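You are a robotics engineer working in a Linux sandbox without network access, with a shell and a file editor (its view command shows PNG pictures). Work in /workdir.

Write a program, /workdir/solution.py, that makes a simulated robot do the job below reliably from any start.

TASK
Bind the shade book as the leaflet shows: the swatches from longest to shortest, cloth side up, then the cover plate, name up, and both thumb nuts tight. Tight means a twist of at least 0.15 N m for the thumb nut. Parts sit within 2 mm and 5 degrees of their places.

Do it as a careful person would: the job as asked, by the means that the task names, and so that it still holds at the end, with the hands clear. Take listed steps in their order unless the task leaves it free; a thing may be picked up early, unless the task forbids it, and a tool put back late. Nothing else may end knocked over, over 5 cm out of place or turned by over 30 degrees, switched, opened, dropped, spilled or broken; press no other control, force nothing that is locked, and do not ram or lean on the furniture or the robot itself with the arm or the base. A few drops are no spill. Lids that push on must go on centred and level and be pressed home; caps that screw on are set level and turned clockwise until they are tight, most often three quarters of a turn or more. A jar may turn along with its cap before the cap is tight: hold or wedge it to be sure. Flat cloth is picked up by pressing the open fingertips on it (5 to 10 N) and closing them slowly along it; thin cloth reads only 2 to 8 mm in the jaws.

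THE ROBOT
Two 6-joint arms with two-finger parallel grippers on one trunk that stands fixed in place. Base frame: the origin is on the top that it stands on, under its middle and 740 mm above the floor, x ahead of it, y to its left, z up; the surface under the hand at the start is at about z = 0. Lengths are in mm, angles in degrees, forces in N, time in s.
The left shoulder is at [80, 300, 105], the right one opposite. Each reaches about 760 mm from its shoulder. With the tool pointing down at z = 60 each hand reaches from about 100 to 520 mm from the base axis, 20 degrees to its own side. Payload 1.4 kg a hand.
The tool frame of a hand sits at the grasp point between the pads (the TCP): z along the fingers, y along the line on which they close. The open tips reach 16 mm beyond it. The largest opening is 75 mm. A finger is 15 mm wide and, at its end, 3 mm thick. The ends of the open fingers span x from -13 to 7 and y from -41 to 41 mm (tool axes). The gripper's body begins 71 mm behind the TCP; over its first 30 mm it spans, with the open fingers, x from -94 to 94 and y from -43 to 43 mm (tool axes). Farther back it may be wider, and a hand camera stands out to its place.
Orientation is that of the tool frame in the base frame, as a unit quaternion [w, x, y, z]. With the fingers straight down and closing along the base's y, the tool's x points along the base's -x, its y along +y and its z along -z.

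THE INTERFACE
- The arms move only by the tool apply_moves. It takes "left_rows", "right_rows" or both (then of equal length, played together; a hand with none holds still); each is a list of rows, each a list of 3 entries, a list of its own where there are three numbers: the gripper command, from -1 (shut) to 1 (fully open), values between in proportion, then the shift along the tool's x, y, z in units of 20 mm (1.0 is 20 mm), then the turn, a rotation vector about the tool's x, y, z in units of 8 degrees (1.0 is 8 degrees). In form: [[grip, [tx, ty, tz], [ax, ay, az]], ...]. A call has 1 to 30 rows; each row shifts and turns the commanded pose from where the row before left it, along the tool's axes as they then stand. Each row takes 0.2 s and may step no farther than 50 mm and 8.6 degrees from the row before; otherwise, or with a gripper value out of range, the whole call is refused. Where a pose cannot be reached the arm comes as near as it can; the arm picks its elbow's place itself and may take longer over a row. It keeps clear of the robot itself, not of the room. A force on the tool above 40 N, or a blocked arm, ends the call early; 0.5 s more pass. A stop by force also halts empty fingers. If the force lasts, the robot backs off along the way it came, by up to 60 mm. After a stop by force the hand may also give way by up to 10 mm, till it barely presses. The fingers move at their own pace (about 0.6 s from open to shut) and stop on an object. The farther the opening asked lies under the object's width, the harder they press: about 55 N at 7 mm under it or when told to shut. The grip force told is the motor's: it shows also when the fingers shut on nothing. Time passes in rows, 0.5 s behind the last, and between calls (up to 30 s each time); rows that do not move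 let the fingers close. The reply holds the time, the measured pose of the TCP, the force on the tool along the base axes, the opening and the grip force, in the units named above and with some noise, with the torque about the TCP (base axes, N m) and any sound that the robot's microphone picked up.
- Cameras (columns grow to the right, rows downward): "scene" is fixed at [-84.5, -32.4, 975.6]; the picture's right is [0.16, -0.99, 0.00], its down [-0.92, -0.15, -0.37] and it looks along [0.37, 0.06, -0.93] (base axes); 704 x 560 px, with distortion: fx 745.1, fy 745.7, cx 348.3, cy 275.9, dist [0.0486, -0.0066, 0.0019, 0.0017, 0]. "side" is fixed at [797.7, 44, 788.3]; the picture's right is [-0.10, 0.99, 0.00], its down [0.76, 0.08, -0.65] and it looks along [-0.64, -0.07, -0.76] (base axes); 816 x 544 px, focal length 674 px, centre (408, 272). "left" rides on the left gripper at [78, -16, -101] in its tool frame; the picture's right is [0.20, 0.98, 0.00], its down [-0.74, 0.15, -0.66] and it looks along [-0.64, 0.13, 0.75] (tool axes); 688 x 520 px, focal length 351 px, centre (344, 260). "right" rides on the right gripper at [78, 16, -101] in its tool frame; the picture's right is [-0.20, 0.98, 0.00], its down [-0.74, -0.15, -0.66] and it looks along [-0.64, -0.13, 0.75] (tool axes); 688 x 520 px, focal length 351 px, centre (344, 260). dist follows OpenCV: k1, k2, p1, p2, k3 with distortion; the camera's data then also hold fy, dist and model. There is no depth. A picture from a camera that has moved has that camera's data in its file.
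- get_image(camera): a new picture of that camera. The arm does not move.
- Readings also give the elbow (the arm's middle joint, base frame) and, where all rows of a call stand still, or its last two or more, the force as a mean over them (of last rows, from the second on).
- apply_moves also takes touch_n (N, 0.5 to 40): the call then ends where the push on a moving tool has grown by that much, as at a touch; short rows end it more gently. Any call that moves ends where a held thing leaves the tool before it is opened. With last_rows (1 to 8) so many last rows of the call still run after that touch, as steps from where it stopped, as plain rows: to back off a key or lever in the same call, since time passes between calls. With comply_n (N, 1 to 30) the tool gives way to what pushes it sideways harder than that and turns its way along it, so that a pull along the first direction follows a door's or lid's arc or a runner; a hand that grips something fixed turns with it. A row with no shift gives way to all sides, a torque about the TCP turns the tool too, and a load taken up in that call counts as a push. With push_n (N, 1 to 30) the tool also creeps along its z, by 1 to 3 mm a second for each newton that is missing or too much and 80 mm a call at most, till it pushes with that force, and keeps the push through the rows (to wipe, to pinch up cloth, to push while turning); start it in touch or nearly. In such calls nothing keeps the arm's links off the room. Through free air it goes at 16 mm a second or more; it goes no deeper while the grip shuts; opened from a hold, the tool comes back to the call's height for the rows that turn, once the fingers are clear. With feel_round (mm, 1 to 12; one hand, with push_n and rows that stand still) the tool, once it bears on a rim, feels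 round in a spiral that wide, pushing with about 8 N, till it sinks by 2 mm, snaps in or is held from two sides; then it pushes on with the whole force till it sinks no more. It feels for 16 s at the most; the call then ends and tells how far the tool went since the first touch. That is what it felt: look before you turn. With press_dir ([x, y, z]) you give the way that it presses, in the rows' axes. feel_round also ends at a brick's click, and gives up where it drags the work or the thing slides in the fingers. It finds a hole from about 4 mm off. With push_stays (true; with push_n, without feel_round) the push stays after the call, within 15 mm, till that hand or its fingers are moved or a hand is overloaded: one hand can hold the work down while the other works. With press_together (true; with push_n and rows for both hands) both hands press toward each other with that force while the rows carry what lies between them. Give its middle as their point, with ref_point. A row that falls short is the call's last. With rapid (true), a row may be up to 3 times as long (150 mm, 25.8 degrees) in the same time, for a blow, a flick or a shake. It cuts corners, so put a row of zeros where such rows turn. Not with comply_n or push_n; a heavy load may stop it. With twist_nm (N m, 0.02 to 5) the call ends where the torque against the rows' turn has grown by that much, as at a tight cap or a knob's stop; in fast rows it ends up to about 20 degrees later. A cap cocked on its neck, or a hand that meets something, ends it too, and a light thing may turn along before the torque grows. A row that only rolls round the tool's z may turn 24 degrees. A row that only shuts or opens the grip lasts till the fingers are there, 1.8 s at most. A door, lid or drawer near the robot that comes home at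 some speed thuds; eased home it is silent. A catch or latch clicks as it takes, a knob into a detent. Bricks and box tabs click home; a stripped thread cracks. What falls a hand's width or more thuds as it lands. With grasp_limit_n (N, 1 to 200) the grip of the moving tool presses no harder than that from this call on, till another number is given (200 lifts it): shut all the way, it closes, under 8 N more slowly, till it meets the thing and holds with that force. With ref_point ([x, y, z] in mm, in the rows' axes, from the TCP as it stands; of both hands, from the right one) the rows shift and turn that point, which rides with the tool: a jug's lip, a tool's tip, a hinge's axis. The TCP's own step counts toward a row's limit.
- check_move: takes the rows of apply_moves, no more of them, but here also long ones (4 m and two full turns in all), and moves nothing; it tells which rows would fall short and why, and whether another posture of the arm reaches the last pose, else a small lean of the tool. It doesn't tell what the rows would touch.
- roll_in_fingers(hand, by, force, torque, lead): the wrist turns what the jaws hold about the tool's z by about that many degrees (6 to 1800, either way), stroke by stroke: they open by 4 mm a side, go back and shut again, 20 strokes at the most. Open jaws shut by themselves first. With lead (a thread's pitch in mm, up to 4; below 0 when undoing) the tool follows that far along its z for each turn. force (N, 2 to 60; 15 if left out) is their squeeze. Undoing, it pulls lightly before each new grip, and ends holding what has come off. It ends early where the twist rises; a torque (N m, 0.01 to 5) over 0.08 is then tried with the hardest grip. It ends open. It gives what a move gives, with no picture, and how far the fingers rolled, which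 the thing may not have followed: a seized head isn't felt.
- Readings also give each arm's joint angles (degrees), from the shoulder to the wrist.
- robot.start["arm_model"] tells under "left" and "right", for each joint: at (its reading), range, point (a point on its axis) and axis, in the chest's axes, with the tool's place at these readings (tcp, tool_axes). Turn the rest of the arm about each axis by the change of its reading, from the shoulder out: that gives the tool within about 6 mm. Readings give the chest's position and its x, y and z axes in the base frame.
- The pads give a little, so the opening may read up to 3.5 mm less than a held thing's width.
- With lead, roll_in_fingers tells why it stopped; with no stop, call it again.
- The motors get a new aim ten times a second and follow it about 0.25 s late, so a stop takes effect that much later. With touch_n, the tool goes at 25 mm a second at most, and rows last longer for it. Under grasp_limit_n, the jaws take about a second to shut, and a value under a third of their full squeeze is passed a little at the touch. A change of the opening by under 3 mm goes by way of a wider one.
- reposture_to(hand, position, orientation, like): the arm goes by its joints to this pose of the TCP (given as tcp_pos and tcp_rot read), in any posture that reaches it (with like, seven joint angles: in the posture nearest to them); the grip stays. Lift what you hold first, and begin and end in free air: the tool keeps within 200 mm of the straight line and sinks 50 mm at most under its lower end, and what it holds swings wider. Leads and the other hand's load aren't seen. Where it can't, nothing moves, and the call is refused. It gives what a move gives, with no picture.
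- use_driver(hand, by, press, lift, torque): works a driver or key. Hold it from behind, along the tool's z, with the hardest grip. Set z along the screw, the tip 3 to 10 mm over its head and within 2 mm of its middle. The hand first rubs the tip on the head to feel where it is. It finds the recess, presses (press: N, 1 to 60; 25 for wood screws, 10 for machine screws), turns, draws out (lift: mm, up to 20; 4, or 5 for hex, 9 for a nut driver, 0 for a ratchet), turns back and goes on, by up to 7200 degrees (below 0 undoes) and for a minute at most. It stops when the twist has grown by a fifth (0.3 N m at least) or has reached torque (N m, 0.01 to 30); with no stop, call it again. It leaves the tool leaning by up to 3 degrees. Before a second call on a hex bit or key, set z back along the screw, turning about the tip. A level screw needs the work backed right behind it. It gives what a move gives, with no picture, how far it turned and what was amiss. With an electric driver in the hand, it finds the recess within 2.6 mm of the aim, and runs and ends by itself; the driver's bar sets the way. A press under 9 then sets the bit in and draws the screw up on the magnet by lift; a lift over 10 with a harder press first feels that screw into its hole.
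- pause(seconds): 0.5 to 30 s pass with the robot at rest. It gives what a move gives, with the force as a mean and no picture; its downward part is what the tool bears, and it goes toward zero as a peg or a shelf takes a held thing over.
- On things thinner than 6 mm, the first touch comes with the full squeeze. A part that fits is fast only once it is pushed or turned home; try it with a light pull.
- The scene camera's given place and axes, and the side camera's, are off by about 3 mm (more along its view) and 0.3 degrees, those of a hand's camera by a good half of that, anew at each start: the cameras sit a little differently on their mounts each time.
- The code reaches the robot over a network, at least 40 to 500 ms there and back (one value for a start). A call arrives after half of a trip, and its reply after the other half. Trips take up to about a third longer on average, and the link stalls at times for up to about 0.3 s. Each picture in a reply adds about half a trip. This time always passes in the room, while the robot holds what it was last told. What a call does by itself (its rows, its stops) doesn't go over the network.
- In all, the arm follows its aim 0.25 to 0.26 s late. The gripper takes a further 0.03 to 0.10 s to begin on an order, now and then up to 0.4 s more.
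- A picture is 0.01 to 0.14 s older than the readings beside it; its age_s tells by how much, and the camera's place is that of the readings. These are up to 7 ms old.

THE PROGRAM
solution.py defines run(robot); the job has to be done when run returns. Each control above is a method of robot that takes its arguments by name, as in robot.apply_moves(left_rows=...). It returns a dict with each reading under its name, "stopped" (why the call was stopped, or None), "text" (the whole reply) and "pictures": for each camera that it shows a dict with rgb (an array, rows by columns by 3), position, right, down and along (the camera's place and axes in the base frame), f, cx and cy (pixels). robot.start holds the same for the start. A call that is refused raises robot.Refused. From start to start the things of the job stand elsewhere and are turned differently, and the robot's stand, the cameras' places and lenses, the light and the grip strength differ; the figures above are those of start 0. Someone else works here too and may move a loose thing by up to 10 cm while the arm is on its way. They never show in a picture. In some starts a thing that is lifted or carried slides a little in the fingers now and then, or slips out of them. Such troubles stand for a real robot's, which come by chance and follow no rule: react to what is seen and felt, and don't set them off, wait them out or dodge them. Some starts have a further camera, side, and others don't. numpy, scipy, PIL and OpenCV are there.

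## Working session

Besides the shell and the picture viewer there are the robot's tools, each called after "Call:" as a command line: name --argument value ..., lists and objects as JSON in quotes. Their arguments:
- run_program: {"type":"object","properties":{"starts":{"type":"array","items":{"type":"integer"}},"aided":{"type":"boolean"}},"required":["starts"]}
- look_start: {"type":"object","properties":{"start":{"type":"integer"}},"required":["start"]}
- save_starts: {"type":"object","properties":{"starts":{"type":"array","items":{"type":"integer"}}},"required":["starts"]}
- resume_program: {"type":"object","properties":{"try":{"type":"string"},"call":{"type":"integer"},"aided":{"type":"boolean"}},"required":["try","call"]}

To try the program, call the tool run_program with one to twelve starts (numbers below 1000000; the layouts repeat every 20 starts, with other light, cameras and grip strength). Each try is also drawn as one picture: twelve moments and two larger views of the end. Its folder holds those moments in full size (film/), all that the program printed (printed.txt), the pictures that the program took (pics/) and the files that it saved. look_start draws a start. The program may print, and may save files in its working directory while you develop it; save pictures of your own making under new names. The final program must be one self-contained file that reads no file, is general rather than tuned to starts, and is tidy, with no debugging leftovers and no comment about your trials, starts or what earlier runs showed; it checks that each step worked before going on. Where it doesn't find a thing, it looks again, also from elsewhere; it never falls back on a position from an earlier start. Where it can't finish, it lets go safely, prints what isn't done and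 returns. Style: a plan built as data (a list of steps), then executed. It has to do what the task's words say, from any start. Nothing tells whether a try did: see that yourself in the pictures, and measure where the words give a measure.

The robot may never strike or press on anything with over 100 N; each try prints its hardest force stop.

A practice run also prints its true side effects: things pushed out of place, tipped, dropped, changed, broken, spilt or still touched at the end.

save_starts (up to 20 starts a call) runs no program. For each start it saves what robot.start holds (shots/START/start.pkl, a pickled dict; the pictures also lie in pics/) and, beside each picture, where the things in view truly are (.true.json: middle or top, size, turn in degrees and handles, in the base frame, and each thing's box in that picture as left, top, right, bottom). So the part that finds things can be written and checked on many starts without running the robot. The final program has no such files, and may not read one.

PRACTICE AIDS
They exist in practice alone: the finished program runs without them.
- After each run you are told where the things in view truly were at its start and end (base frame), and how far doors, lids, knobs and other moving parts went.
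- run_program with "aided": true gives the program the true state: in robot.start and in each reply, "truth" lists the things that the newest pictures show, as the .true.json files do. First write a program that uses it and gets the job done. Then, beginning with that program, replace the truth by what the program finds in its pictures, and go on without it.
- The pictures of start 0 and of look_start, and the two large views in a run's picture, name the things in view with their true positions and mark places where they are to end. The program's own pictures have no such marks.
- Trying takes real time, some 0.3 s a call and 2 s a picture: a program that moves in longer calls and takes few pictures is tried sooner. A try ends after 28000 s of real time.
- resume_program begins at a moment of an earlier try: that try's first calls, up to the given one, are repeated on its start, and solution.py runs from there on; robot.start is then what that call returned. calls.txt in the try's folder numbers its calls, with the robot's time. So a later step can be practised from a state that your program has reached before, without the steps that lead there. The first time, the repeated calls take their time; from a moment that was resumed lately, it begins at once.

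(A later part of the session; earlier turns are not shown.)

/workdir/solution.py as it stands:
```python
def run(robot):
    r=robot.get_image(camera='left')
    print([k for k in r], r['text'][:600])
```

View /workdir/pics/v.png

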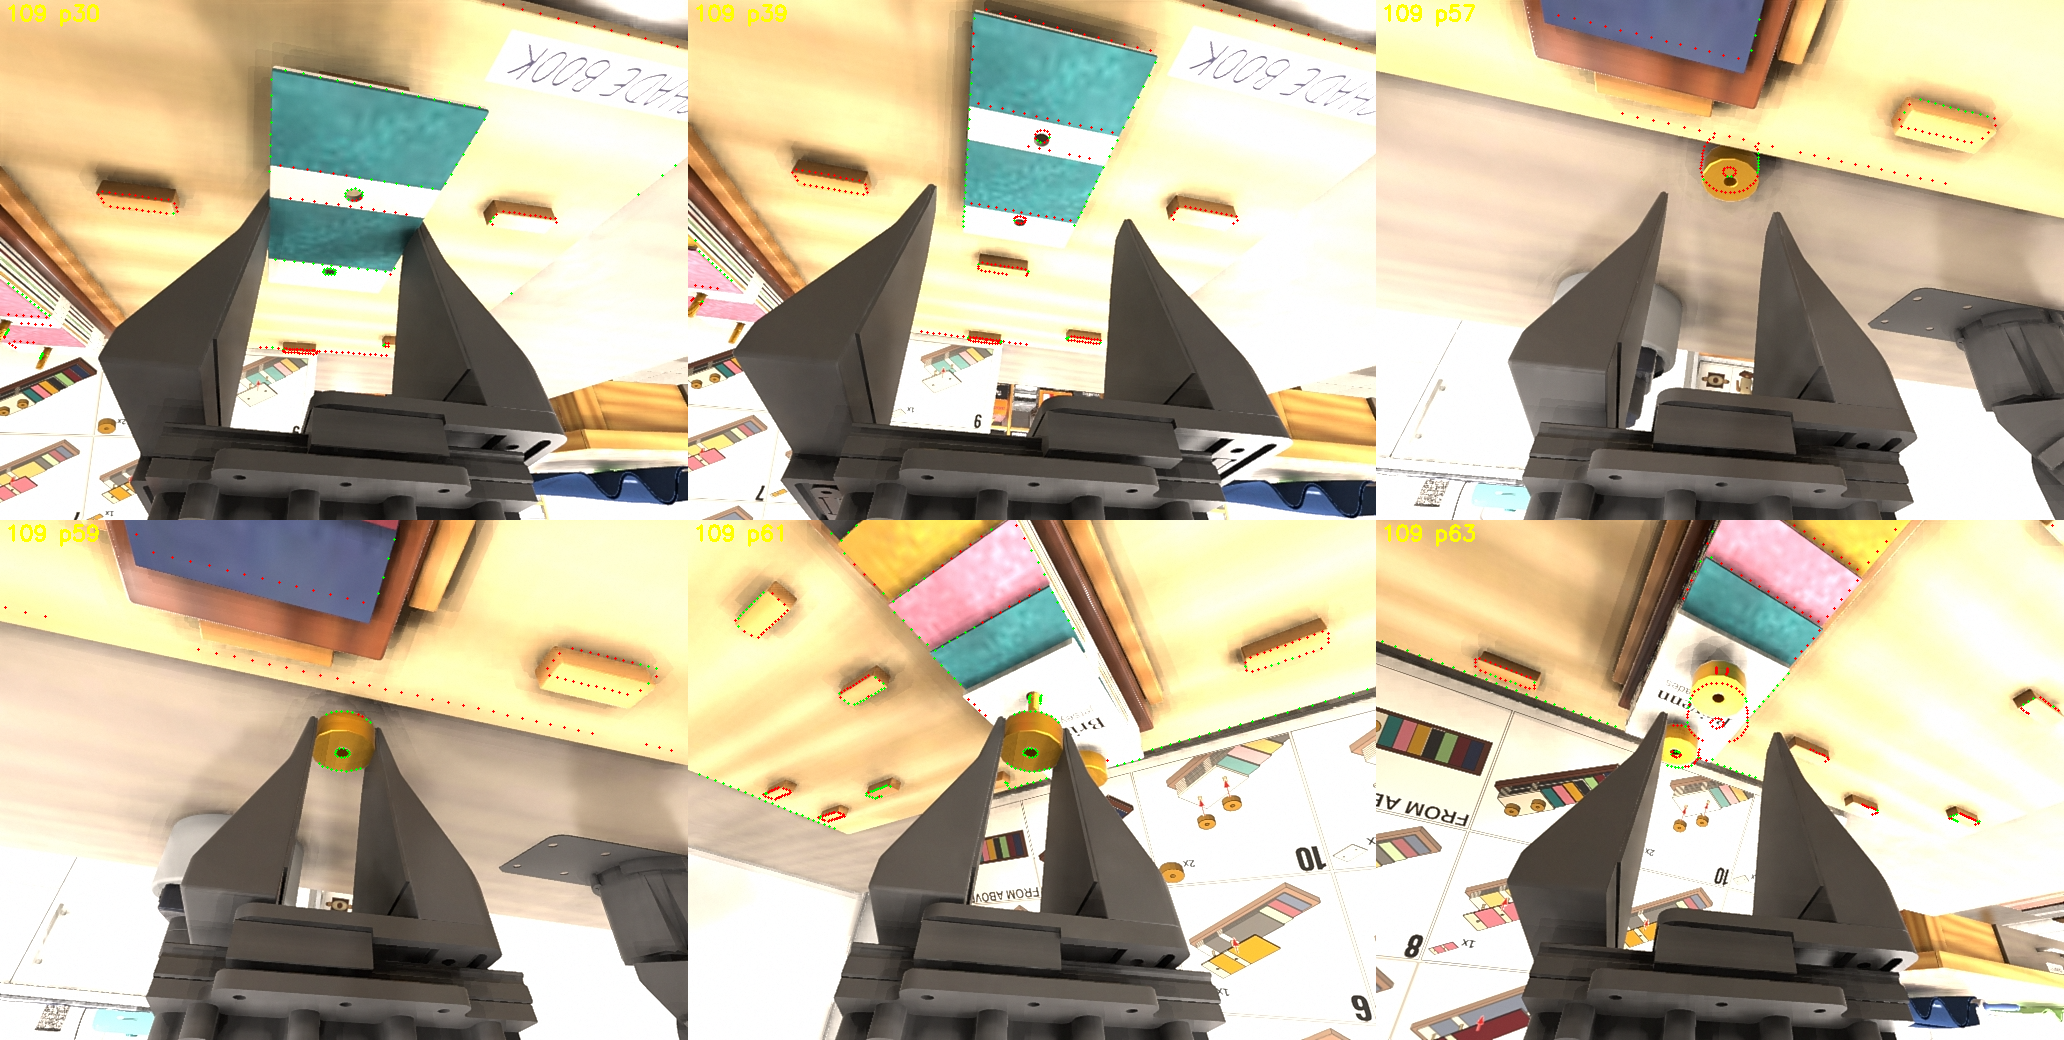

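```bash
cd /workdir; ls; wc -l src/*.py; cat dev/build.sh; cat dev/final.py
```

```text
dev
pics
runs
shots
solution.py
src
start0
summ.py
    65 src/dbg.py
   185 src/p1_geometry.py
   486 src/p2_vision.py
   334 src/p3_arm.py
   274 src/p4_job.py
   267 src/p5_plates.py
   329 src/p6_nuts.py
    64 src/p7_plan.py
  2004 total
#!/bin/bash
cd /workdir/src; cat p[0-9]_*.py $1 dbg.py > ../solution.py; python3 -c "import ast;ast.parse(open('../solution.py').read())"
import glob,ast,re
src=''.join(open(f).read() for f in sorted(glob.glob('/workdir/src/p[0-9]_*.py')))
L=src.split('\n'); drop=set()
for n in ast.walk(ast.parse(src)):
    if isinstance(n,ast.Expr) and isinstance(n.value,ast.Call) and getattr(n.value.func,'id','') in('note','checkpoint'): drop|=set(range(n.lineno-1,n.end_lineno))
    if isinstance(n,ast.Assign) and ast.unparse(n.targets[0]) in('view.fit','view.held'): drop.add(n.lineno-1)
out='\n'.join(l for i,l in enumerate(L) if i not in drop); ast.parse(out); open('/workdir/solution.py','w').write(out)
print(len(out.split('\n')),'lines; longest',max(map(len,out.split('\n'))))
```

```bash
cd /workdir/src; cat p1_geometry.py p2_vision.py
```

```text
"""Binds the shade book: seven swatches and the cover go on the two posts, then both nuts are screwed tight.

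The parts are known by their shapes and colours. The scene camera finds them; the hand cameras, fitted to the
parts' edges, tell where the hands truly are. Lengths are in mm, angles in degrees unless they are joint vectors.
"""
import collections
import contextlib
import functools
import heapq
import itertools

import cv2
import numpy as np
from scipy.linalg import block_diag
from scipy.optimize import linprog
from scipy.spatial.transform import Rotation

# The plates in binding order, with their lengths. A plate's frame lies on its top face, midway between
# the holes, with x toward the head end; the back's frame lies likewise between the posts. A nut's frame
# lies in the middle of its head, with z away from the collar. The board's frame lies in the middle of its top.
LENGTH = {'blue': 238, 'red': 216, 'green': 194, 'black': 172, 'yellow': 150, 'pink': 128, 'teal': 106, 'cover': 84}
THICKNESS = {name: 4.0 if name == 'cover' else 3.0 for name in LENGTH}
HEAD, HALF_WIDTH, HOLE_X, HOLE_RADIUS = 42.0, 28.0, 26.0, 2.85
BOARD_TOP, RISER_HEIGHT, BACK_THICKNESS, POST_HEIGHT = 11.0, 9.0, 12.0, 34.0
NUT_RADIUS, NUT_TOP, NUT_BOTTOM, COLLAR_RADIUS, BORE_RADIUS = 12.35, 5.0, 9.0, 6.9, 2.75
# The board's fittings: a cradle for the back, and a pair of risers for each plate.
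CRADLE = 74.0
RISERS = {'blue': (-3, -190), 'red': (8, 280), 'green': (19, 100), 'black': (65, 190), 'yellow': (76, -100),
          'pink': (-84, -100), 'teal': (-93, 190), 'cover': (84, -280)}
WALL = 640.0  # the table ends at a wall, this far to the right of the board's middle
FINGER_END = 14.7
UP = np.array([0.0, 0.0, 1.0])


class Trouble(Exception):
    """A step did not work out; it may be tried again."""


class Stopped(Trouble):
    """The robot ended a move early."""


def rot(v):
    return cv2.Rodrigues(np.asarray(v, float))[0]


def rotvec(R):
    return Rotation.from_matrix(R).as_rotvec()


def unit(v):
    return np.asarray(v, float) / (np.linalg.norm(v) + 1e-12)


def angle(a, b):
    return float(np.degrees(np.arccos(np.clip(unit(a) @ unit(b), -1, 1))))


def pose(R=np.eye(3), t=(0, 0, 0)):
    T = np.eye(4)
    T[:3, :3], T[:3, 3] = R, t
    return T


def inv(T):
    return pose(T[:3, :3].T, -T[:3, :3].T @ T[:3, 3])


def carry(T, X):
    return np.asarray(X, float) @ T[:3, :3].T + T[:3, 3]


def level(x, y, z, yaw=0.0):
    return pose(rot(UP * np.radians(yaw)), (x, y, z))


def raised(T, dz):
    return pose(t=UP * dz) @ T


def moved(T, step, pivot):
    """T shifted by step[:3] and turned by the rotation vector step[3:] about the pivot."""
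    R = rot(step[3:])
    return pose(R, pivot + step[:3] - R @ pivot) @ T


def motion(A, B, pivot):
    """The step that moves A to B."""
    M = B @ inv(A)
    return np.r_[carry(M, pivot) - pivot, rotvec(M[:3, :3])]


def spread(sigmas, axes=np.eye(3), lever=(0, 0, 0)):
    """The covariance of a small motion, from how far it may go along the axes and turn about them, at a lever's end."""
    both = np.kron(np.eye(2), axes)
    both[:3, 3:] = np.cross(axes.T, lever).T
    return both @ np.diag(np.r_[sigmas[:3], np.radians(sigmas[3:])] ** 2) @ both.T


def backed(T, distance):
    return T @ pose(t=-UP * distance)


def outside(over):
    """The distance from a box, given how far the points lie beyond its faces; below zero inside."""
    return np.linalg.norm(np.maximum(over, 0), axis=-1) + np.minimum(over.max(-1), 0)


def yaw_of(T):
    return float(np.degrees(np.arctan2(T[1, 0], T[0, 0])))


def tilt_of(T):
    return angle(T[:3, 2], UP)


def bearing_of(v):
    return float(np.degrees(np.arctan2(v[1], v[0])))


def heading_of(tool):
    return float(np.degrees(np.arctan2(-tool[0, 1], tool[1, 1])))


def hand_axes(heading, lean):
    """Fingers down with the camera behind them; lean swings the fingertips forward about the closing line."""
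    return rot(UP * np.radians(heading)) @ rot([0, -np.radians(lean), 0]) @ np.diag([-1.0, 1.0, -1.0])


class Chain:
    """An arm's kinematics, from the model that the robot gives."""
    JOINTS = [0, 1, 3, 4, 5, 6]

    def __init__(self, model, chest):
        self.at = np.radians(model['at'])[self.JOINTS]
        self.limits = np.radians(model['range'])[self.JOINTS] + np.radians([3, -3])
        self.limits[2, 0] = np.radians(30)
        self.points = np.array(model['point'])[self.JOINTS] + chest
        self.axes = np.array([unit(a) for a in np.array(model['axis'])[self.JOINTS]])
        self.tool = pose(Rotation.from_matrix(np.array(model['tool_axes']).T).as_matrix(), np.add(model['tcp'], chest))
        self.foot = self.points[0, :2]

    def forward(self, q):
        """The tool's pose, its Jacobian and the joints' places."""
        R, t, axes, points = np.eye(3), np.zeros(3), np.empty((6, 3)), np.empty((6, 3))
        for i in range(6):
            axes[i], points[i] = R @ self.axes[i], R @ self.points[i] + t
            R = R @ rot(self.axes[i] * (q[i] - self.at[i]))
            t = points[i] - R @ self.points[i]
        T = pose(R, t) @ self.tool
        return T, np.vstack([np.cross(axes, T[:3, 3] - points).T, axes.T]), points

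    def solve(self, T, near=None, leaning=False):
        """The joint angles for a tool pose, or None where it is out of reach; if need be and allowed, the tool leans."""
        if near is None:
            wrist = carry(T, [-45, 0, -165])[:2] - self.foot
            bearing = np.arctan2(wrist[1], wrist[0])
            roll = (np.radians(heading_of(T)) - bearing + np.pi) % (2 * np.pi) - np.pi
            near = np.array([bearing * self.axes[0, 2], 0.2, 1.7, 1.0, np.pi / 2, roll * np.sign(self.axes[5, 2])])
        q, weight = np.clip(near, *self.limits.T), np.array([1, 1, 1, 200, 200, 200.0])
        for _ in range(25):
            now, J, _ = self.forward(q)
            error = np.r_[T[:3, 3] - now[:3, 3], rotvec(T[:3, :3] @ now[:3, :3].T)] * weight
            if np.linalg.norm(error) < 0.03:
                return q
            J = J * weight[:, None]
            step = np.linalg.solve(J.T @ J + 16 * np.eye(6), J.T @ error)
            q = np.clip(q + step * min(1, 0.5 / np.abs(step).max()), *self.limits.T)
        if leaning:
            about = unit(np.cross([*(T[:2, 3] - self.foot), 0], UP))
            for lean in np.radians(np.arange(1.5, 16, 1.5)):
                q = self.solve(pose(rot(about * lean) @ T[:3, :3], T[:3, 3]), near)
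                if q is not None:
                    return q
        return None

    def solve_place(self, point, q):
        """The joint angles that bring the tool to a point with the wrist left as it is, or None."""
        for _ in range(25):
            now, J, _ = self.forward(q)
            error, J = point - now[:3, 3], J[:3] * [1, 1, 1, 0, 0, 0]
            if np.linalg.norm(error) < 0.1:
                return q
            q = np.clip(q + np.linalg.solve(J.T @ J + 16 * np.eye(6), J.T @ error), *self.limits.T)
        return None


# ---------------------------------------------------------------- seeing

# Each surface's log(R/G), log(B/G) and log brightness, and how far these spread.
COLOURS = {
    'blue': ((-0.10, 0.31, 4.28), (0.10, 0.11, 0.35)), 'red': ((0.66, 0.10, 4.45), (0.14, 0.10, 0.35)),
    'green': ((-0.19, -0.31, 5.05), (0.09, 0.11, 0.35)), 'black': ((0.01, 0.0, 4.25), (0.07, 0.07, 0.35)),
    'yellow': ((0.24, -0.78, 4.85), (0.09, 0.17, 0.35)), 'pink': ((0.39, 0.11, 5.05), (0.11, 0.08, 0.35)),
    'teal': ((-0.63, 0.02, 4.60), (0.16, 0.09, 0.35)), 'white': ((0.04, -0.05, 5.42), (0.06, 0.07, 0.22)),
    'back': ((0.44, -0.27, 4.50), (0.13, 0.12, 0.40)), 'wood': ((0.16, -0.34, 5.00), (0.07, 0.12, 0.45)),
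    'table': ((0.10, -0.11, 4.80), (0.06, 0.07, 0.40)), 'brass': ((0.30, -1.00, 4.55), (0.16, 0.22, 0.70)),
    'riser': ((0.31, -0.45, 4.90), (0.09, 0.13, 0.35)), 'bore': ((0.50, -0.80, 3.50), (0.25, 0.45, 0.45)),
    'finger': ((0.04, -0.02, 4.10), (0.09, 0.08, 0.40)), 'gleam': ((0.02, -0.45, 5.45), (0.05, 0.30, 0.15))}
CLASS = {None: -1, **{name: i for i, name in enumerate(COLOURS)}}
MEAN, SPREAD = (np.array([c[i] for c in COLOURS.values()], np.float32) for i in (0, 1))
GLARE = 5.45  # the log brightness from which colours fade to white


def feature(rgb):
    f = np.log(rgb.astype(np.float32) + 12)
    return np.stack([f[..., 0] - f[..., 1], f[..., 2] - f[..., 1], f.mean(-1)], -1)


def likeness(features, k):
    """How well colours fit a surface's; what may gleam may as well show as plain brass, and glare may burn out wood."""
    like = 1 / (1 + ((((features - MEAN[k]) / SPREAD[k]) ** 2).sum(-1) / 6) ** 2)
    if np.any(k == CLASS['gleam']):
        return np.maximum(like, likeness(features, CLASS['brass']) * (k == CLASS['gleam']))
    return np.maximum(like, 0.5 * ((features[..., 2] > GLARE) & np.isin(k, (CLASS['wood'], CLASS['riser']))))


class View:
    """A picture with its camera; `free` marks the pixels that the robot does not cover, `legible` those not lost in glare."""

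    def __init__(self, picture):
        self.rgb = np.asarray(picture['rgb']).astype(np.float32)
        axes = np.array([picture['right'], picture['down'], picture['along']], float).T
        self.T = pose(Rotation.from_matrix(axes).as_matrix(), picture['position'])
        self.f = np.array([picture['f'], picture.get('fy', picture['f'])], float)
        self.c = np.array([picture['cx'], picture['cy']], float) - 0.5
        self.dist = np.array(picture.get('dist', np.zeros(5)), float)
        self.free = np.ones(self.rgb.shape[:2], np.uint8)
        self.legible = cv2.dilate((feature(self.rgb)[..., 2] < GLARE).astype(np.uint8), np.ones((9, 9), np.uint8))
        self.pivot = self.eye

    @property
    def eye(self):
        return self.T[:3, 3].copy()

    def pixels(self, Y):
        z = np.maximum(Y[..., 2], 1.0)
        x, y = Y[..., 0] / z, Y[..., 1] / z
        if self.dist.any():
            k1, k2, p1, p2, k3 = self.dist
            r = np.minimum(x * x + y * y, 2)
            g = 1 + r * (k1 + r * (k2 + r * k3))
            x, y = x * g + 2 * p1 * x * y + p2 * (r + 2 * x * x), y * g + p1 * (r + 2 * y * y) + 2 * p2 * x * y
        return np.clip(np.stack([x, y], -1) * self.f + self.c, -2e4, 2e4)

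    def project(self, X):
        return self.pixels(carry(inv(self.T), X))

    def ray(self, u):
        K = np.array([[self.f[0], 0, self.c[0]], [0, self.f[1], self.c[1]], [0, 0, 1]])
        return self.T[:3, :3] @ unit([*cv2.undistortPoints(np.array([[u]], float), K, self.dist)[0, 0], 1])

    def shows(self, X, where=1):
        Y = carry(inv(self.T), X)
        u, (h, w) = self.pixels(Y), self.free.shape
        within = (Y[..., 2] > 25) & (u > 3).all(-1) & (u < [w - 4, h - 4]).all(-1)
        return within & ((self.free & where)[np.clip(u[..., 1], 0, h - 1).astype(int), np.clip(u[..., 0], 0, w - 1).astype(int)] > 0)

    def sample(self, u):
        u = u.astype(np.float32)
        return cv2.remap(self.rgb, u[..., 0], u[..., 1], cv2.INTER_LINEAR, borderMode=cv2.BORDER_REPLICATE)

    def cover(self, X):
        cv2.fillConvexPoly(self.free, cv2.convexHull(np.round(self.project(X)).astype(np.int32)), 0)

    def cover_gripper(self, tool, gap):
        finger = np.array([(8, -1.2, 16.5), (8, 4.2, 16.5), (-7, -1.2, 17), (-7, 4.2, 17), (-62, -1.2, -52),
                           (8, 8, -8), (8, 36, -52), (8, -1.2, -62), (8, 36, -62), (-62, 30, -62)])
        for side in (-1, 1):
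            self.cover(carry(tool, (finger + [0, gap / 2, 0]) * [1, side, 1]))
        self.free[int(self.project(carry(tool, [6, 0, -56]))[1]):] = 0


# An edge point is a row: place, direction, way to the inside, inside colour, outside colour, and whether
# it counts only as an outline (where the face below it is turned away from the camera).
def line(a, b, inward, inside, around=None, step=4.0, outline=False):
    a, b = np.array(a, float), np.array(b, float)
    length = np.linalg.norm(b - a)
    n = max(2, int((length - 2) / step))
    return [[*(a + unit(b - a) * (1 + (i + 0.5) * (length - 2) / n)), *unit(b - a), *inward,
             CLASS[inside], CLASS[around], outline] for i in range(n)]


def hole(x, z, radius, around, within=None):
    return [[x + radius * c, radius * s, z, -s, c, 0, c, s, 0, CLASS[around], CLASS[within], 0]
            for c, s in ((np.cos(a), np.sin(a)) for a in np.arange(12) * np.pi / 6)]


def rectangle(x0, x1, y0, y1, z, colour, step, outline=False):
    corners = [(x0, y0, z), (x1, y0, z), (x1, y1, z), (x0, y1, z)]
    return [row for a, b in zip(corners, corners[1:] + corners[:1])
            for row in line(a, b, np.cross(UP, unit(np.subtract(b, a))), colour, None, step, outline)]


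def patch(x0, x1, y0, y1, z, colour, step=8.0):
    xs, ys = (np.linspace(a, b, 2 * max(1, round((b - a) / step)) + 1)[1::2] for a, b in ((x0, x1), (y0, y1)))
    return [[x, y, z, CLASS[colour]] for x in xs for y in ys]


class Body:
    """A rigid thing: its edge points, coloured surface points, enclosing boxes and pose."""

    def __init__(self, name, edges, patches=(), boxes=()):
        self.name, self.T, self.landmark = name, np.eye(4), True
        self.edges = np.array(edges, float).reshape(-1, 12)
        self.patches = np.array(patches, float).reshape(-1, 4)
        self.boxes = np.array(boxes, float).reshape(-1, 6)

    @property
    def pivot(self):
        return self.T[:3, 3].copy()

    def edges_from(self, eye):
        E = self.edges
        return E[(E[:, 11] == 0) | (((eye - E[:, :3]) * E[:, 6:9]).sum(1) > 0)]


class Plate(Body):
    width = 2 * HALF_WIDTH

    def __init__(self, name):
        self.thickness, self.tail, self.middle = THICKNESS[name], HEAD - LENGTH[name], HEAD - LENGTH[name] / 2
        w = HALF_WIDTH
        bands = [(self.tail, HEAD, 'white')] if name == 'cover' else [
            (self.tail, -34, name), (-34, -20, 'white'), (-20, 20, name), (20, HEAD, 'white')]
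        edges, patches = [], []
        for i, (a, b, colour) in enumerate(bands):
            patches += patch(a, b, -w, w, 0, colour)
            for side in (-1, 1):
                edges += line((a, side * w, 0), (b, side * w, 0), (0, -side, 0), colour, outline=colour == 'white')
            edges += line((a, -w, 0), (a, w, 0), (1, 0, 0), colour, bands[i - 1][2] if i else None, outline=name == 'cover')
        edges += line((HEAD, -w, 0), (HEAD, w, 0), (-1, 0, 0), 'white', outline=True)
        for x in (-HOLE_X, HOLE_X):
            edges += hole(x, 0, HOLE_RADIUS, 'white')
        super().__init__(name, edges, patches, [[self.tail, -w, -self.thickness, HEAD, w, 0]])

    def underside(self):
        return carry(self.T, [(x, y, -self.thickness) for x in np.linspace(self.tail, HEAD, 29) for y in np.linspace(-27, 27, 13)])

    def shows_its_colour(self, view):
        """Whether the picture shows, where the plate lies, its own colour rather than another plate's."""
        colours = [CLASS.get(name, CLASS['white']) for name in LENGTH]
        own = CLASS.get(self.name, CLASS['white'])
< truncated lines 344-396 >
...[plate.name] / 2 - HEAD, y, RISER_HEIGHT + plate.thickness))


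class Nut(Body):
    PARTS = ((NUT_RADIUS, -NUT_TOP, NUT_TOP), (COLLAR_RADIUS, -NUT_BOTTOM, -NUT_TOP))
    width = 2 * NUT_RADIUS

    def __init__(self):
        super().__init__('nut', [], [], [[-11.5, -11.5, -NUT_TOP, 11.5, 11.5, NUT_TOP]])
        self.landmark, self.misses = False, []
        self.turned, self.twist, self.torques = 0.0, 0.0, [0.08]

    @staticmethod
    def rest(tilt):
        """How high the middle of the head lies over the floor at this tilt."""
        c, s = np.cos(np.radians(tilt)), abs(np.sin(np.radians(tilt)))
        return max(r * s - z * c for r, *ends in Nut.PARTS for z in ends)

    def edges_from(self, eye):
        """The outline as seen from the eye, and the bore."""
        rows = []
        for (r, z0, z1), (other, low, high) in zip(self.PARTS, self.PARTS[::-1]):
            a = np.linspace(0, 2 * np.pi, int(3 * r), endpoint=False)
            out = np.stack([np.cos(a), np.sin(a), 0 * a], 1)
            points = [np.c_[r * out + z * UP, np.cross(UP, out)][(out @ eye > r) != (sign * (eye[2] - z) > 0)]
                      for z, sign in ((z0, -1), (z1, 1))]
            if np.hypot(*eye[:2]) > 3 * r:
                for a in np.arctan2(eye[1], eye[0]) + np.array([-1, 1]) * np.arccos(r / np.hypot(*eye[:2])):
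                    points.append([[r * np.cos(a), r * np.sin(a), z, 0, 0, 1] for z in np.arange(z0 + 1, z1, 2)])
            E = np.vstack(points)
            sight = E[:, None, :3] + np.linspace(-25, 25, 41)[:, None] * unit(eye)
            E = E[~((np.hypot(sight[..., 0], sight[..., 1]) < other + 0.5)
                    & (np.abs(sight[..., 2] - (low + high) / 2) < (high - low) / 2 + 0.3)).any(1)]
            rows.append(np.c_[E, (UP * (z0 + z1) / 2 - E[:, :3]) / r, np.tile([CLASS['gleam'], -1, 0], (len(E), 1))])
        if abs(unit(eye)[2]) > 0.4:
            rows.append(hole(0, NUT_TOP if eye[2] > 0 else -NUT_BOTTOM, BORE_RADIUS, 'gleam', 'bore'))
        return np.vstack(rows)


class Fingertips(Body):
    """The outlines of both fingertips, in the tool's frame."""

    def __init__(self, gap):
        edges = []
        for s in (-1, 1):
            y = s * gap / 2
            for a, b, inward in (((5.5, y + s * 2.7, 14.7), (5.9, y + s * 6.4, -7.3), (0, -s, 0)),
                                 ((5.5, y, 14.7), (-6.3, y, 14.8), (0, s, 0)),
                                 ((-6.3, y, 14.8), (-26.3, y, -10.2), (0, s, 0)),
                                 ((5.5, y, 14.7), (5.5, y + s * 2.7, 14.7), (-0.7, 0, -0.7))):
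                edges += line(a, b, inward, 'finger', step=2)
        super().__init__('fingertips', edges)


def hidden(X, eye, bodies, own=None, margin=0.0):
    """Which of the points lie behind another body."""
    out, grow = np.zeros(len(X), bool), np.array([margin, margin, 0])
    for body in bodies:
        if body is not own and len(body.boxes):
            start = carry(inv(body.T), X)[:, None]
            ray = carry(inv(body.T), eye) - start
            ray[np.abs(ray) < 1e-6] = 1e-6
            a, b = (body.boxes[:, :3] - grow - start) / ray, (body.boxes[:, 3:] + grow - start) / ray
            out |= (np.maximum(np.minimum(a, b).max(2), 4e-3) < np.minimum(np.maximum(a, b).min(2), 1)).any(1)
    return out


def room(X, bodies):
    """Each point's distance from the nearest of the bodies; below zero inside one."""
    out = np.full(len(X), np.inf)
    for body in bodies:
        if len(body.boxes):
            Y, boxes = carry(inv(body.T), X).T.copy()[:, None], body.boxes.T[..., None].copy()
            out = np.minimum(out, outside(np.maximum(boxes[:3] - Y, Y - boxes[3:]).T).min(1))
    return out


def floor_under(point, bodies):
    """The height of the highest surface at a point of the table."""
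    z = np.arange(60.0, 0, -0.5)
    inside = room(np.c_[np.tile(point[:2], (len(z), 1)), z], bodies) < 0.01
    return z[inside.argmax()] if inside.any() else 0.0


def visible_edges(view, body, bodies):
    E = body.edges_from(carry(inv(body.T), view.eye))
    E = E[view.shows(carry(body.T, E[:, :3]), view.legible)]
    return E[~hidden(carry(body.T, E[:, :3]), view.eye, bodies, body, 1.5)]


def find_edges(view, body, E, reach):
    """Searches across each edge point for the edge in the picture; gives its place, its normal and a weight."""
    u, ahead, inner = (view.project(carry(body.T, E[:, :3] + d)) for d in (0, E[:, 3:6], E[:, 6:9]))
    along = (ahead - u) / (np.linalg.norm(ahead - u, axis=1)[:, None] + 1e-9)
    normal = along[:, ::-1] * [-1, 1]
    normal *= -np.sign(((inner - u) * normal).sum(1))[:, None]
    s = np.arange(-reach - 3, reach + 3.01, 0.5)
    probe = u[:, None] + s[None, :, None] * normal[:, None]
    profile = sum(view.sample(probe + k * along[:, None]) for k in (-1, 0, 1)) / 3
    features, inside, around = feature(profile), E[:, 9:10].astype(int), E[:, 10:11].astype(int)
    slope, s = np.linalg.norm(profile[:, 7:-5] - profile[:, 5:-7], axis=2), s[6:-6]
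    beyond = features[:, 11:-1]
    match = likeness(features[:, 1:-11], inside) * np.where(
        around < 0, 1 - 0.7 * likeness(beyond, inside), likeness(beyond, around))
    match[:, 1:-1] *= (slope[:, 1:-1] >= slope[:, :-2]) & (slope[:, 1:-1] > slope[:, 2:])
    match[:, [0, -1]] = 0
    k = np.clip((np.sqrt(slope) * match * (1 - 0.4 * (s / reach) ** 2)).argmax(1), 1, len(s) - 2)
    i = np.arange(len(E))
    a, b, c = slope[i, k - 1], slope[i, k], slope[i, k + 1]
    offset = s[k] + 0.25 * np.clip((a - c) / np.minimum(a - 2 * b + c, -1e-3), -1, 1)
    return u + offset[:, None] * normal, normal, np.clip((b - 5) / 20, 0, 1) * np.clip(match[i, k] * 2.5 - 0.25, 0, 1)


class Fit:
    """Moves what is loose until the edges of the used bodies lie on the picture's.

    `loose` maps the view, a body or a tuple of bodies that move as one to the covariance of its motion;
    `bodies` are those that may be in the way; each round searches as many pixels as `reaches` says.
    `step` is a motion to begin with, and afterwards the one found.
    """

    def __init__(self, view, bodies, used, loose, reaches, step=0.0):
        groups = [key if isinstance(key, tuple) else (key,) for key in loose]
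        starts, pivots = [[thing.T.copy() for thing in group] for group in groups], [group[0].pivot for group in groups]
        prior = block_diag(*(np.linalg.inv(covariance) for covariance in loose.values()))
        self.step, self.information, found = np.zeros(len(prior)), prior, []

        def misfit(X, U, N):
            return ((view.project(X) - U) * N).sum(1)

        def advance(step):
            self.step = self.step + step
            for i, group in enumerate(groups):
                for thing, start in zip(group, starts[i]):
                    thing.T = moved(start, self.step[6 * i:6 * i + 6], pivots[i])

        advance(step)
        for reach in reaches:
            found = [(b, E, *find_edges(view, b, E, reach)) for b in used for E in [visible_edges(view, b, bodies)] if len(E)]
            if not found:
                break
            rows, residuals = [], []
            for body, E, U, N, W in found:
                X = carry(body.T, E[:, :3])
                r = misfit(X, U, N)
                g = np.stack([(misfit(X + 0.05 * e, U, N) - r) / 0.05 for e in np.eye(3)], 1)
                rows.append(np.hstack([np.c_[g, np.cross(X - pivot, g)] * (-1 if view in group else body in group)
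                                       for group, pivot in zip(groups, pivots)]))
                residuals.append(r)
            J, r, W = np.vstack(rows), np.concatenate(residuals), np.concatenate([f[4] for f in found])
            step = np.zeros(len(prior))
            for scale in np.geomspace(reach / 2, max(0.5, reach / 8), 8):
                w = W / (1 + ((r + J @ step) / scale) ** 2) ** 2 / max(1, 1.5 * scale) ** 2
                self.information = J.T @ (J * w[:, None]) + prior
                step = -np.linalg.solve(self.information, J.T @ (w * r) + prior @ self.step)
            advance(step)
        self.sought = {body: len(E) for body, E, *_ in found}
        self.matched = {body: float((np.exp(-(misfit(carry(body.T, E[:, :3]), U, N) / 1.1) ** 4) * np.minimum(3 * W, 1)).sum())
                        for body, E, U, N, W in found}

    def total(self):
        return sum(self.matched.values())

    def share(self, body=None):
        """The part of the edge points in sight that lie on an edge of the picture."""
        if body is None:
            return self.total() / max(sum(self.sought.values()), 12)
        return self.matched.get(body, 0) / max(self.sought.get(body, 0), 12)


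def aim_by_colour(view, bodies, span=7.0):
    """Turns the camera to where the bodies' colours agree best with the picture."""
    k = 4
    features = feature(cv2.resize(view.rgb, None, fx=1 / k, fy=1 / k, interpolation=cv2.INTER_AREA))
    h, w = features.shape[:2]
    free = cv2.resize(view.free, (w, h), interpolation=cv2.INTER_NEAREST)
    maps = np.stack([np.pad((cv2.GaussianBlur(likeness(features, c), (0, 0), 0.8) - 0.35) * free, 1) for c in range(len(MEAN))])
    points = np.vstack([np.c_[X, b.patches[:, 3]][~hidden(X, view.eye, bodies, b)]
                        for b in bodies for X in [carry(b.T, b.patches[:, :3])]])
    Y = carry(inv(view.T), points[:, :3])
    near = (Y[:, 2] > 30) & (np.abs(view.pixels(Y) - view.c) < view.c + 60).all(1)
    Y, colour = Y[near], points[near, 3].astype(int)
    weight = np.clip((200 / Y[:, 2]) ** 2, 0.1, 2) * np.where(colour == CLASS['wood'], 0.7, 1)
    grid = np.radians(np.linspace(-span, span, 19)) * view.f[0] / k
    du, dv = (a.ravel() for a in np.meshgrid(grid, grid))
    best, change = -np.inf, None
    for rise in (0, -8, 8):
        for roll in np.radians(np.linspace(-span, span, 7) * 0.8):
            shift, R = rise * view.T[2, :3], rot(UP * roll)
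            u = view.pixels((Y - shift) @ R) / k + 1
            score = maps[colour, np.clip(u[:, 1] + dv[:, None], 0, h + 1).astype(int),
                         np.clip(u[:, 0] + du[:, None], 0, w + 1).astype(int)] @ weight
            i = score.argmax()
            if score[i] > best:
                best, change = score[i], pose(R @ rot(np.array([dv[i], -du[i], 0]) * k / view.f[0]), shift)
    view.T = view.T @ change


def ground_plan(view, area, z, cell, bodies=()):
    """The picture laid on the level plane z: the points, their colours, and which of them are in sight."""
    x, y = np.meshgrid(np.arange(area[0], area[1], cell), np.arange(area[2], area[3], cell), indexing='ij')
    X = np.stack([x, y, np.full(x.shape, float(z))], -1)
    seen = view.shows(X) & ~hidden(X.reshape(-1, 3), view.eye, bodies, margin=2.0).reshape(x.shape)
    return X, feature(view.sample(view.project(X))), seen


def candidates(view, body, area, z, yaws, bodies=(), count=3, cell=3.0):
    """The level poses, best first, at which a flat body's pattern of colours shows in the picture."""
    X, features, seen = ground_plan(view, area, z, cell, bodies)
    colours = body.patches[:, 3].astype(int)
    main = np.bincount(colours).argmax()
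    x0, y0, _, x1, y1, _ = body.boxes[0]
    rim = np.array(rectangle(x0 - 7, x1 + 7, y0 - 7, y1 + 7, 0, None, 8))[:, :2]
    middle = np.array([(x0 + x1) / 2, 0])
    maps = {c: cv2.GaussianBlur((likeness(features, c) - 0.4) * seen, (0, 0), 0.7) for c in set(colours)}
    half, found = int((x1 - x0) / 2 / cell) + 9, []
    for yaw in yaws:
        R = rot(UP * np.radians(yaw))[:2, :2]
        score = 0
        for c, plane in maps.items():
            kernel = np.zeros((2 * half + 1, 2 * half + 1), np.float32)
            for points, weight in ((body.patches[colours == c, :2], 1.0 if c == main else 2.0), (rim, -1.0 * (c == main))):
                cells = np.round((points - middle) @ R.T / cell).astype(int) + half
                np.add.at(kernel, (cells[:, 0], cells[:, 1]), weight)
            score = score + cv2.filter2D(plane, -1, kernel, borderType=cv2.BORDER_CONSTANT)
        for _ in range(2):
            i, j = np.unravel_index(score.argmax(), score.shape)
            found.append((score[i, j], X[i, j, :2], yaw))
            score[max(0, i - 12):i + 13, max(0, j - 12):j + 13] = -np.inf
    kept = []
    for score, centre, yaw in sorted(found, key=lambda f: -f[0]):
        if score > 0 and all(np.linalg.norm(centre - c) > 30 or abs((yaw - y + 180) % 360 - 180) > 30 for c, y in kept):
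            kept.append((centre, yaw))
    return [level(*centre, z, yaw) @ pose(t=(-middle[0], 0, 0)) for centre, yaw in kept[:count]]


def brass_blobs(view, ignored):
    """For each plump patch of brass colour outside the ignored points' hull: the ray through its middle, and its pixels."""
    f = feature(cv2.GaussianBlur(view.rgb, (0, 0), 0.7))
    mask = ((f[..., 1] < -0.72) & (f[..., 0] > 0) & (f[..., 0] < 0.65) & (view.free > 0)).astype(np.uint8)
    if (carry(inv(view.T), ignored)[:, 2] > 10).all():
        cv2.fillConvexPoly(mask, cv2.convexHull(np.round(view.project(ignored)).astype(np.int32)), 0)
    _, _, stats, middles = cv2.connectedComponentsWithStats(cv2.morphologyEx(mask, cv2.MORPH_OPEN, np.ones((3, 3), np.uint8)))
    return [(view.ray(u), area) for u, (*_, w, h, area) in zip(middles[1:], stats[1:]) if area > max(25, 0.12 * max(w, h) ** 2)]


def on_ray(eye, ray, z):
    return eye + ray * (z - eye[2]) / min(ray[2], -0.05)


def fit_nut(view, nut, ray, bodies):
    """Finds how the nut on this ray lies, among all the ways that it can; gives the share of its edges that fit.

    Where its top gleams, only its near wall shows as brass: so it is also sought a little behind the ray.
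    """
    floors = {floor_under(on_ray(view.eye, ray, z), bodies) for z in range(6, 66, 3)}
    postures = [(tilt, 0, behind) for tilt in (0, 180) for behind in (9, 0)] + [
        (tilt, turn, 0) for tilt in (25, 50, 72, 90, 125) for turn in range(0, 360, 30)]
    trials = []
    for tilt, turn, behind in postures:
        for floor in floors:
            middle = on_ray(view.eye, ray, floor + Nut.rest(tilt)) + behind * unit(ray * [1, 1, 0])
            if min(abs(floor_under(middle + d, bodies) - floor) for d in ([3, 3, 0], [-3, -3, 0])) < 1:
                nut.T = pose(rot(UP * np.radians(turn)) @ rot([0, np.radians(tilt), 0]), middle)
                turning = 0.5 if tilt in (0, 180) else 12
                for reaches in ((8, 5, 3), (2, 2)):
                    nut.T[2, 3] = floor + Nut.rest(tilt_of(nut.T))
                    fit = Fit(view, bodies, [nut], {nut: spread((4, 4, 0.7, turning, turning, 12))}, reaches)
                    share = min(fit.share(), fit.total() / 40)
                    if share < 0.4:
                        break
                trials.append((share + 0.05 * (tilt in (0, 180)), nut.T))
        if (tilt, behind) == (180, 0) and trials and max(t[0] for t in trials) > 0.95:
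            break
    share, nut.T = max(trials, key=lambda t: t[0], default=(0.0, nut.T))
    return share
```

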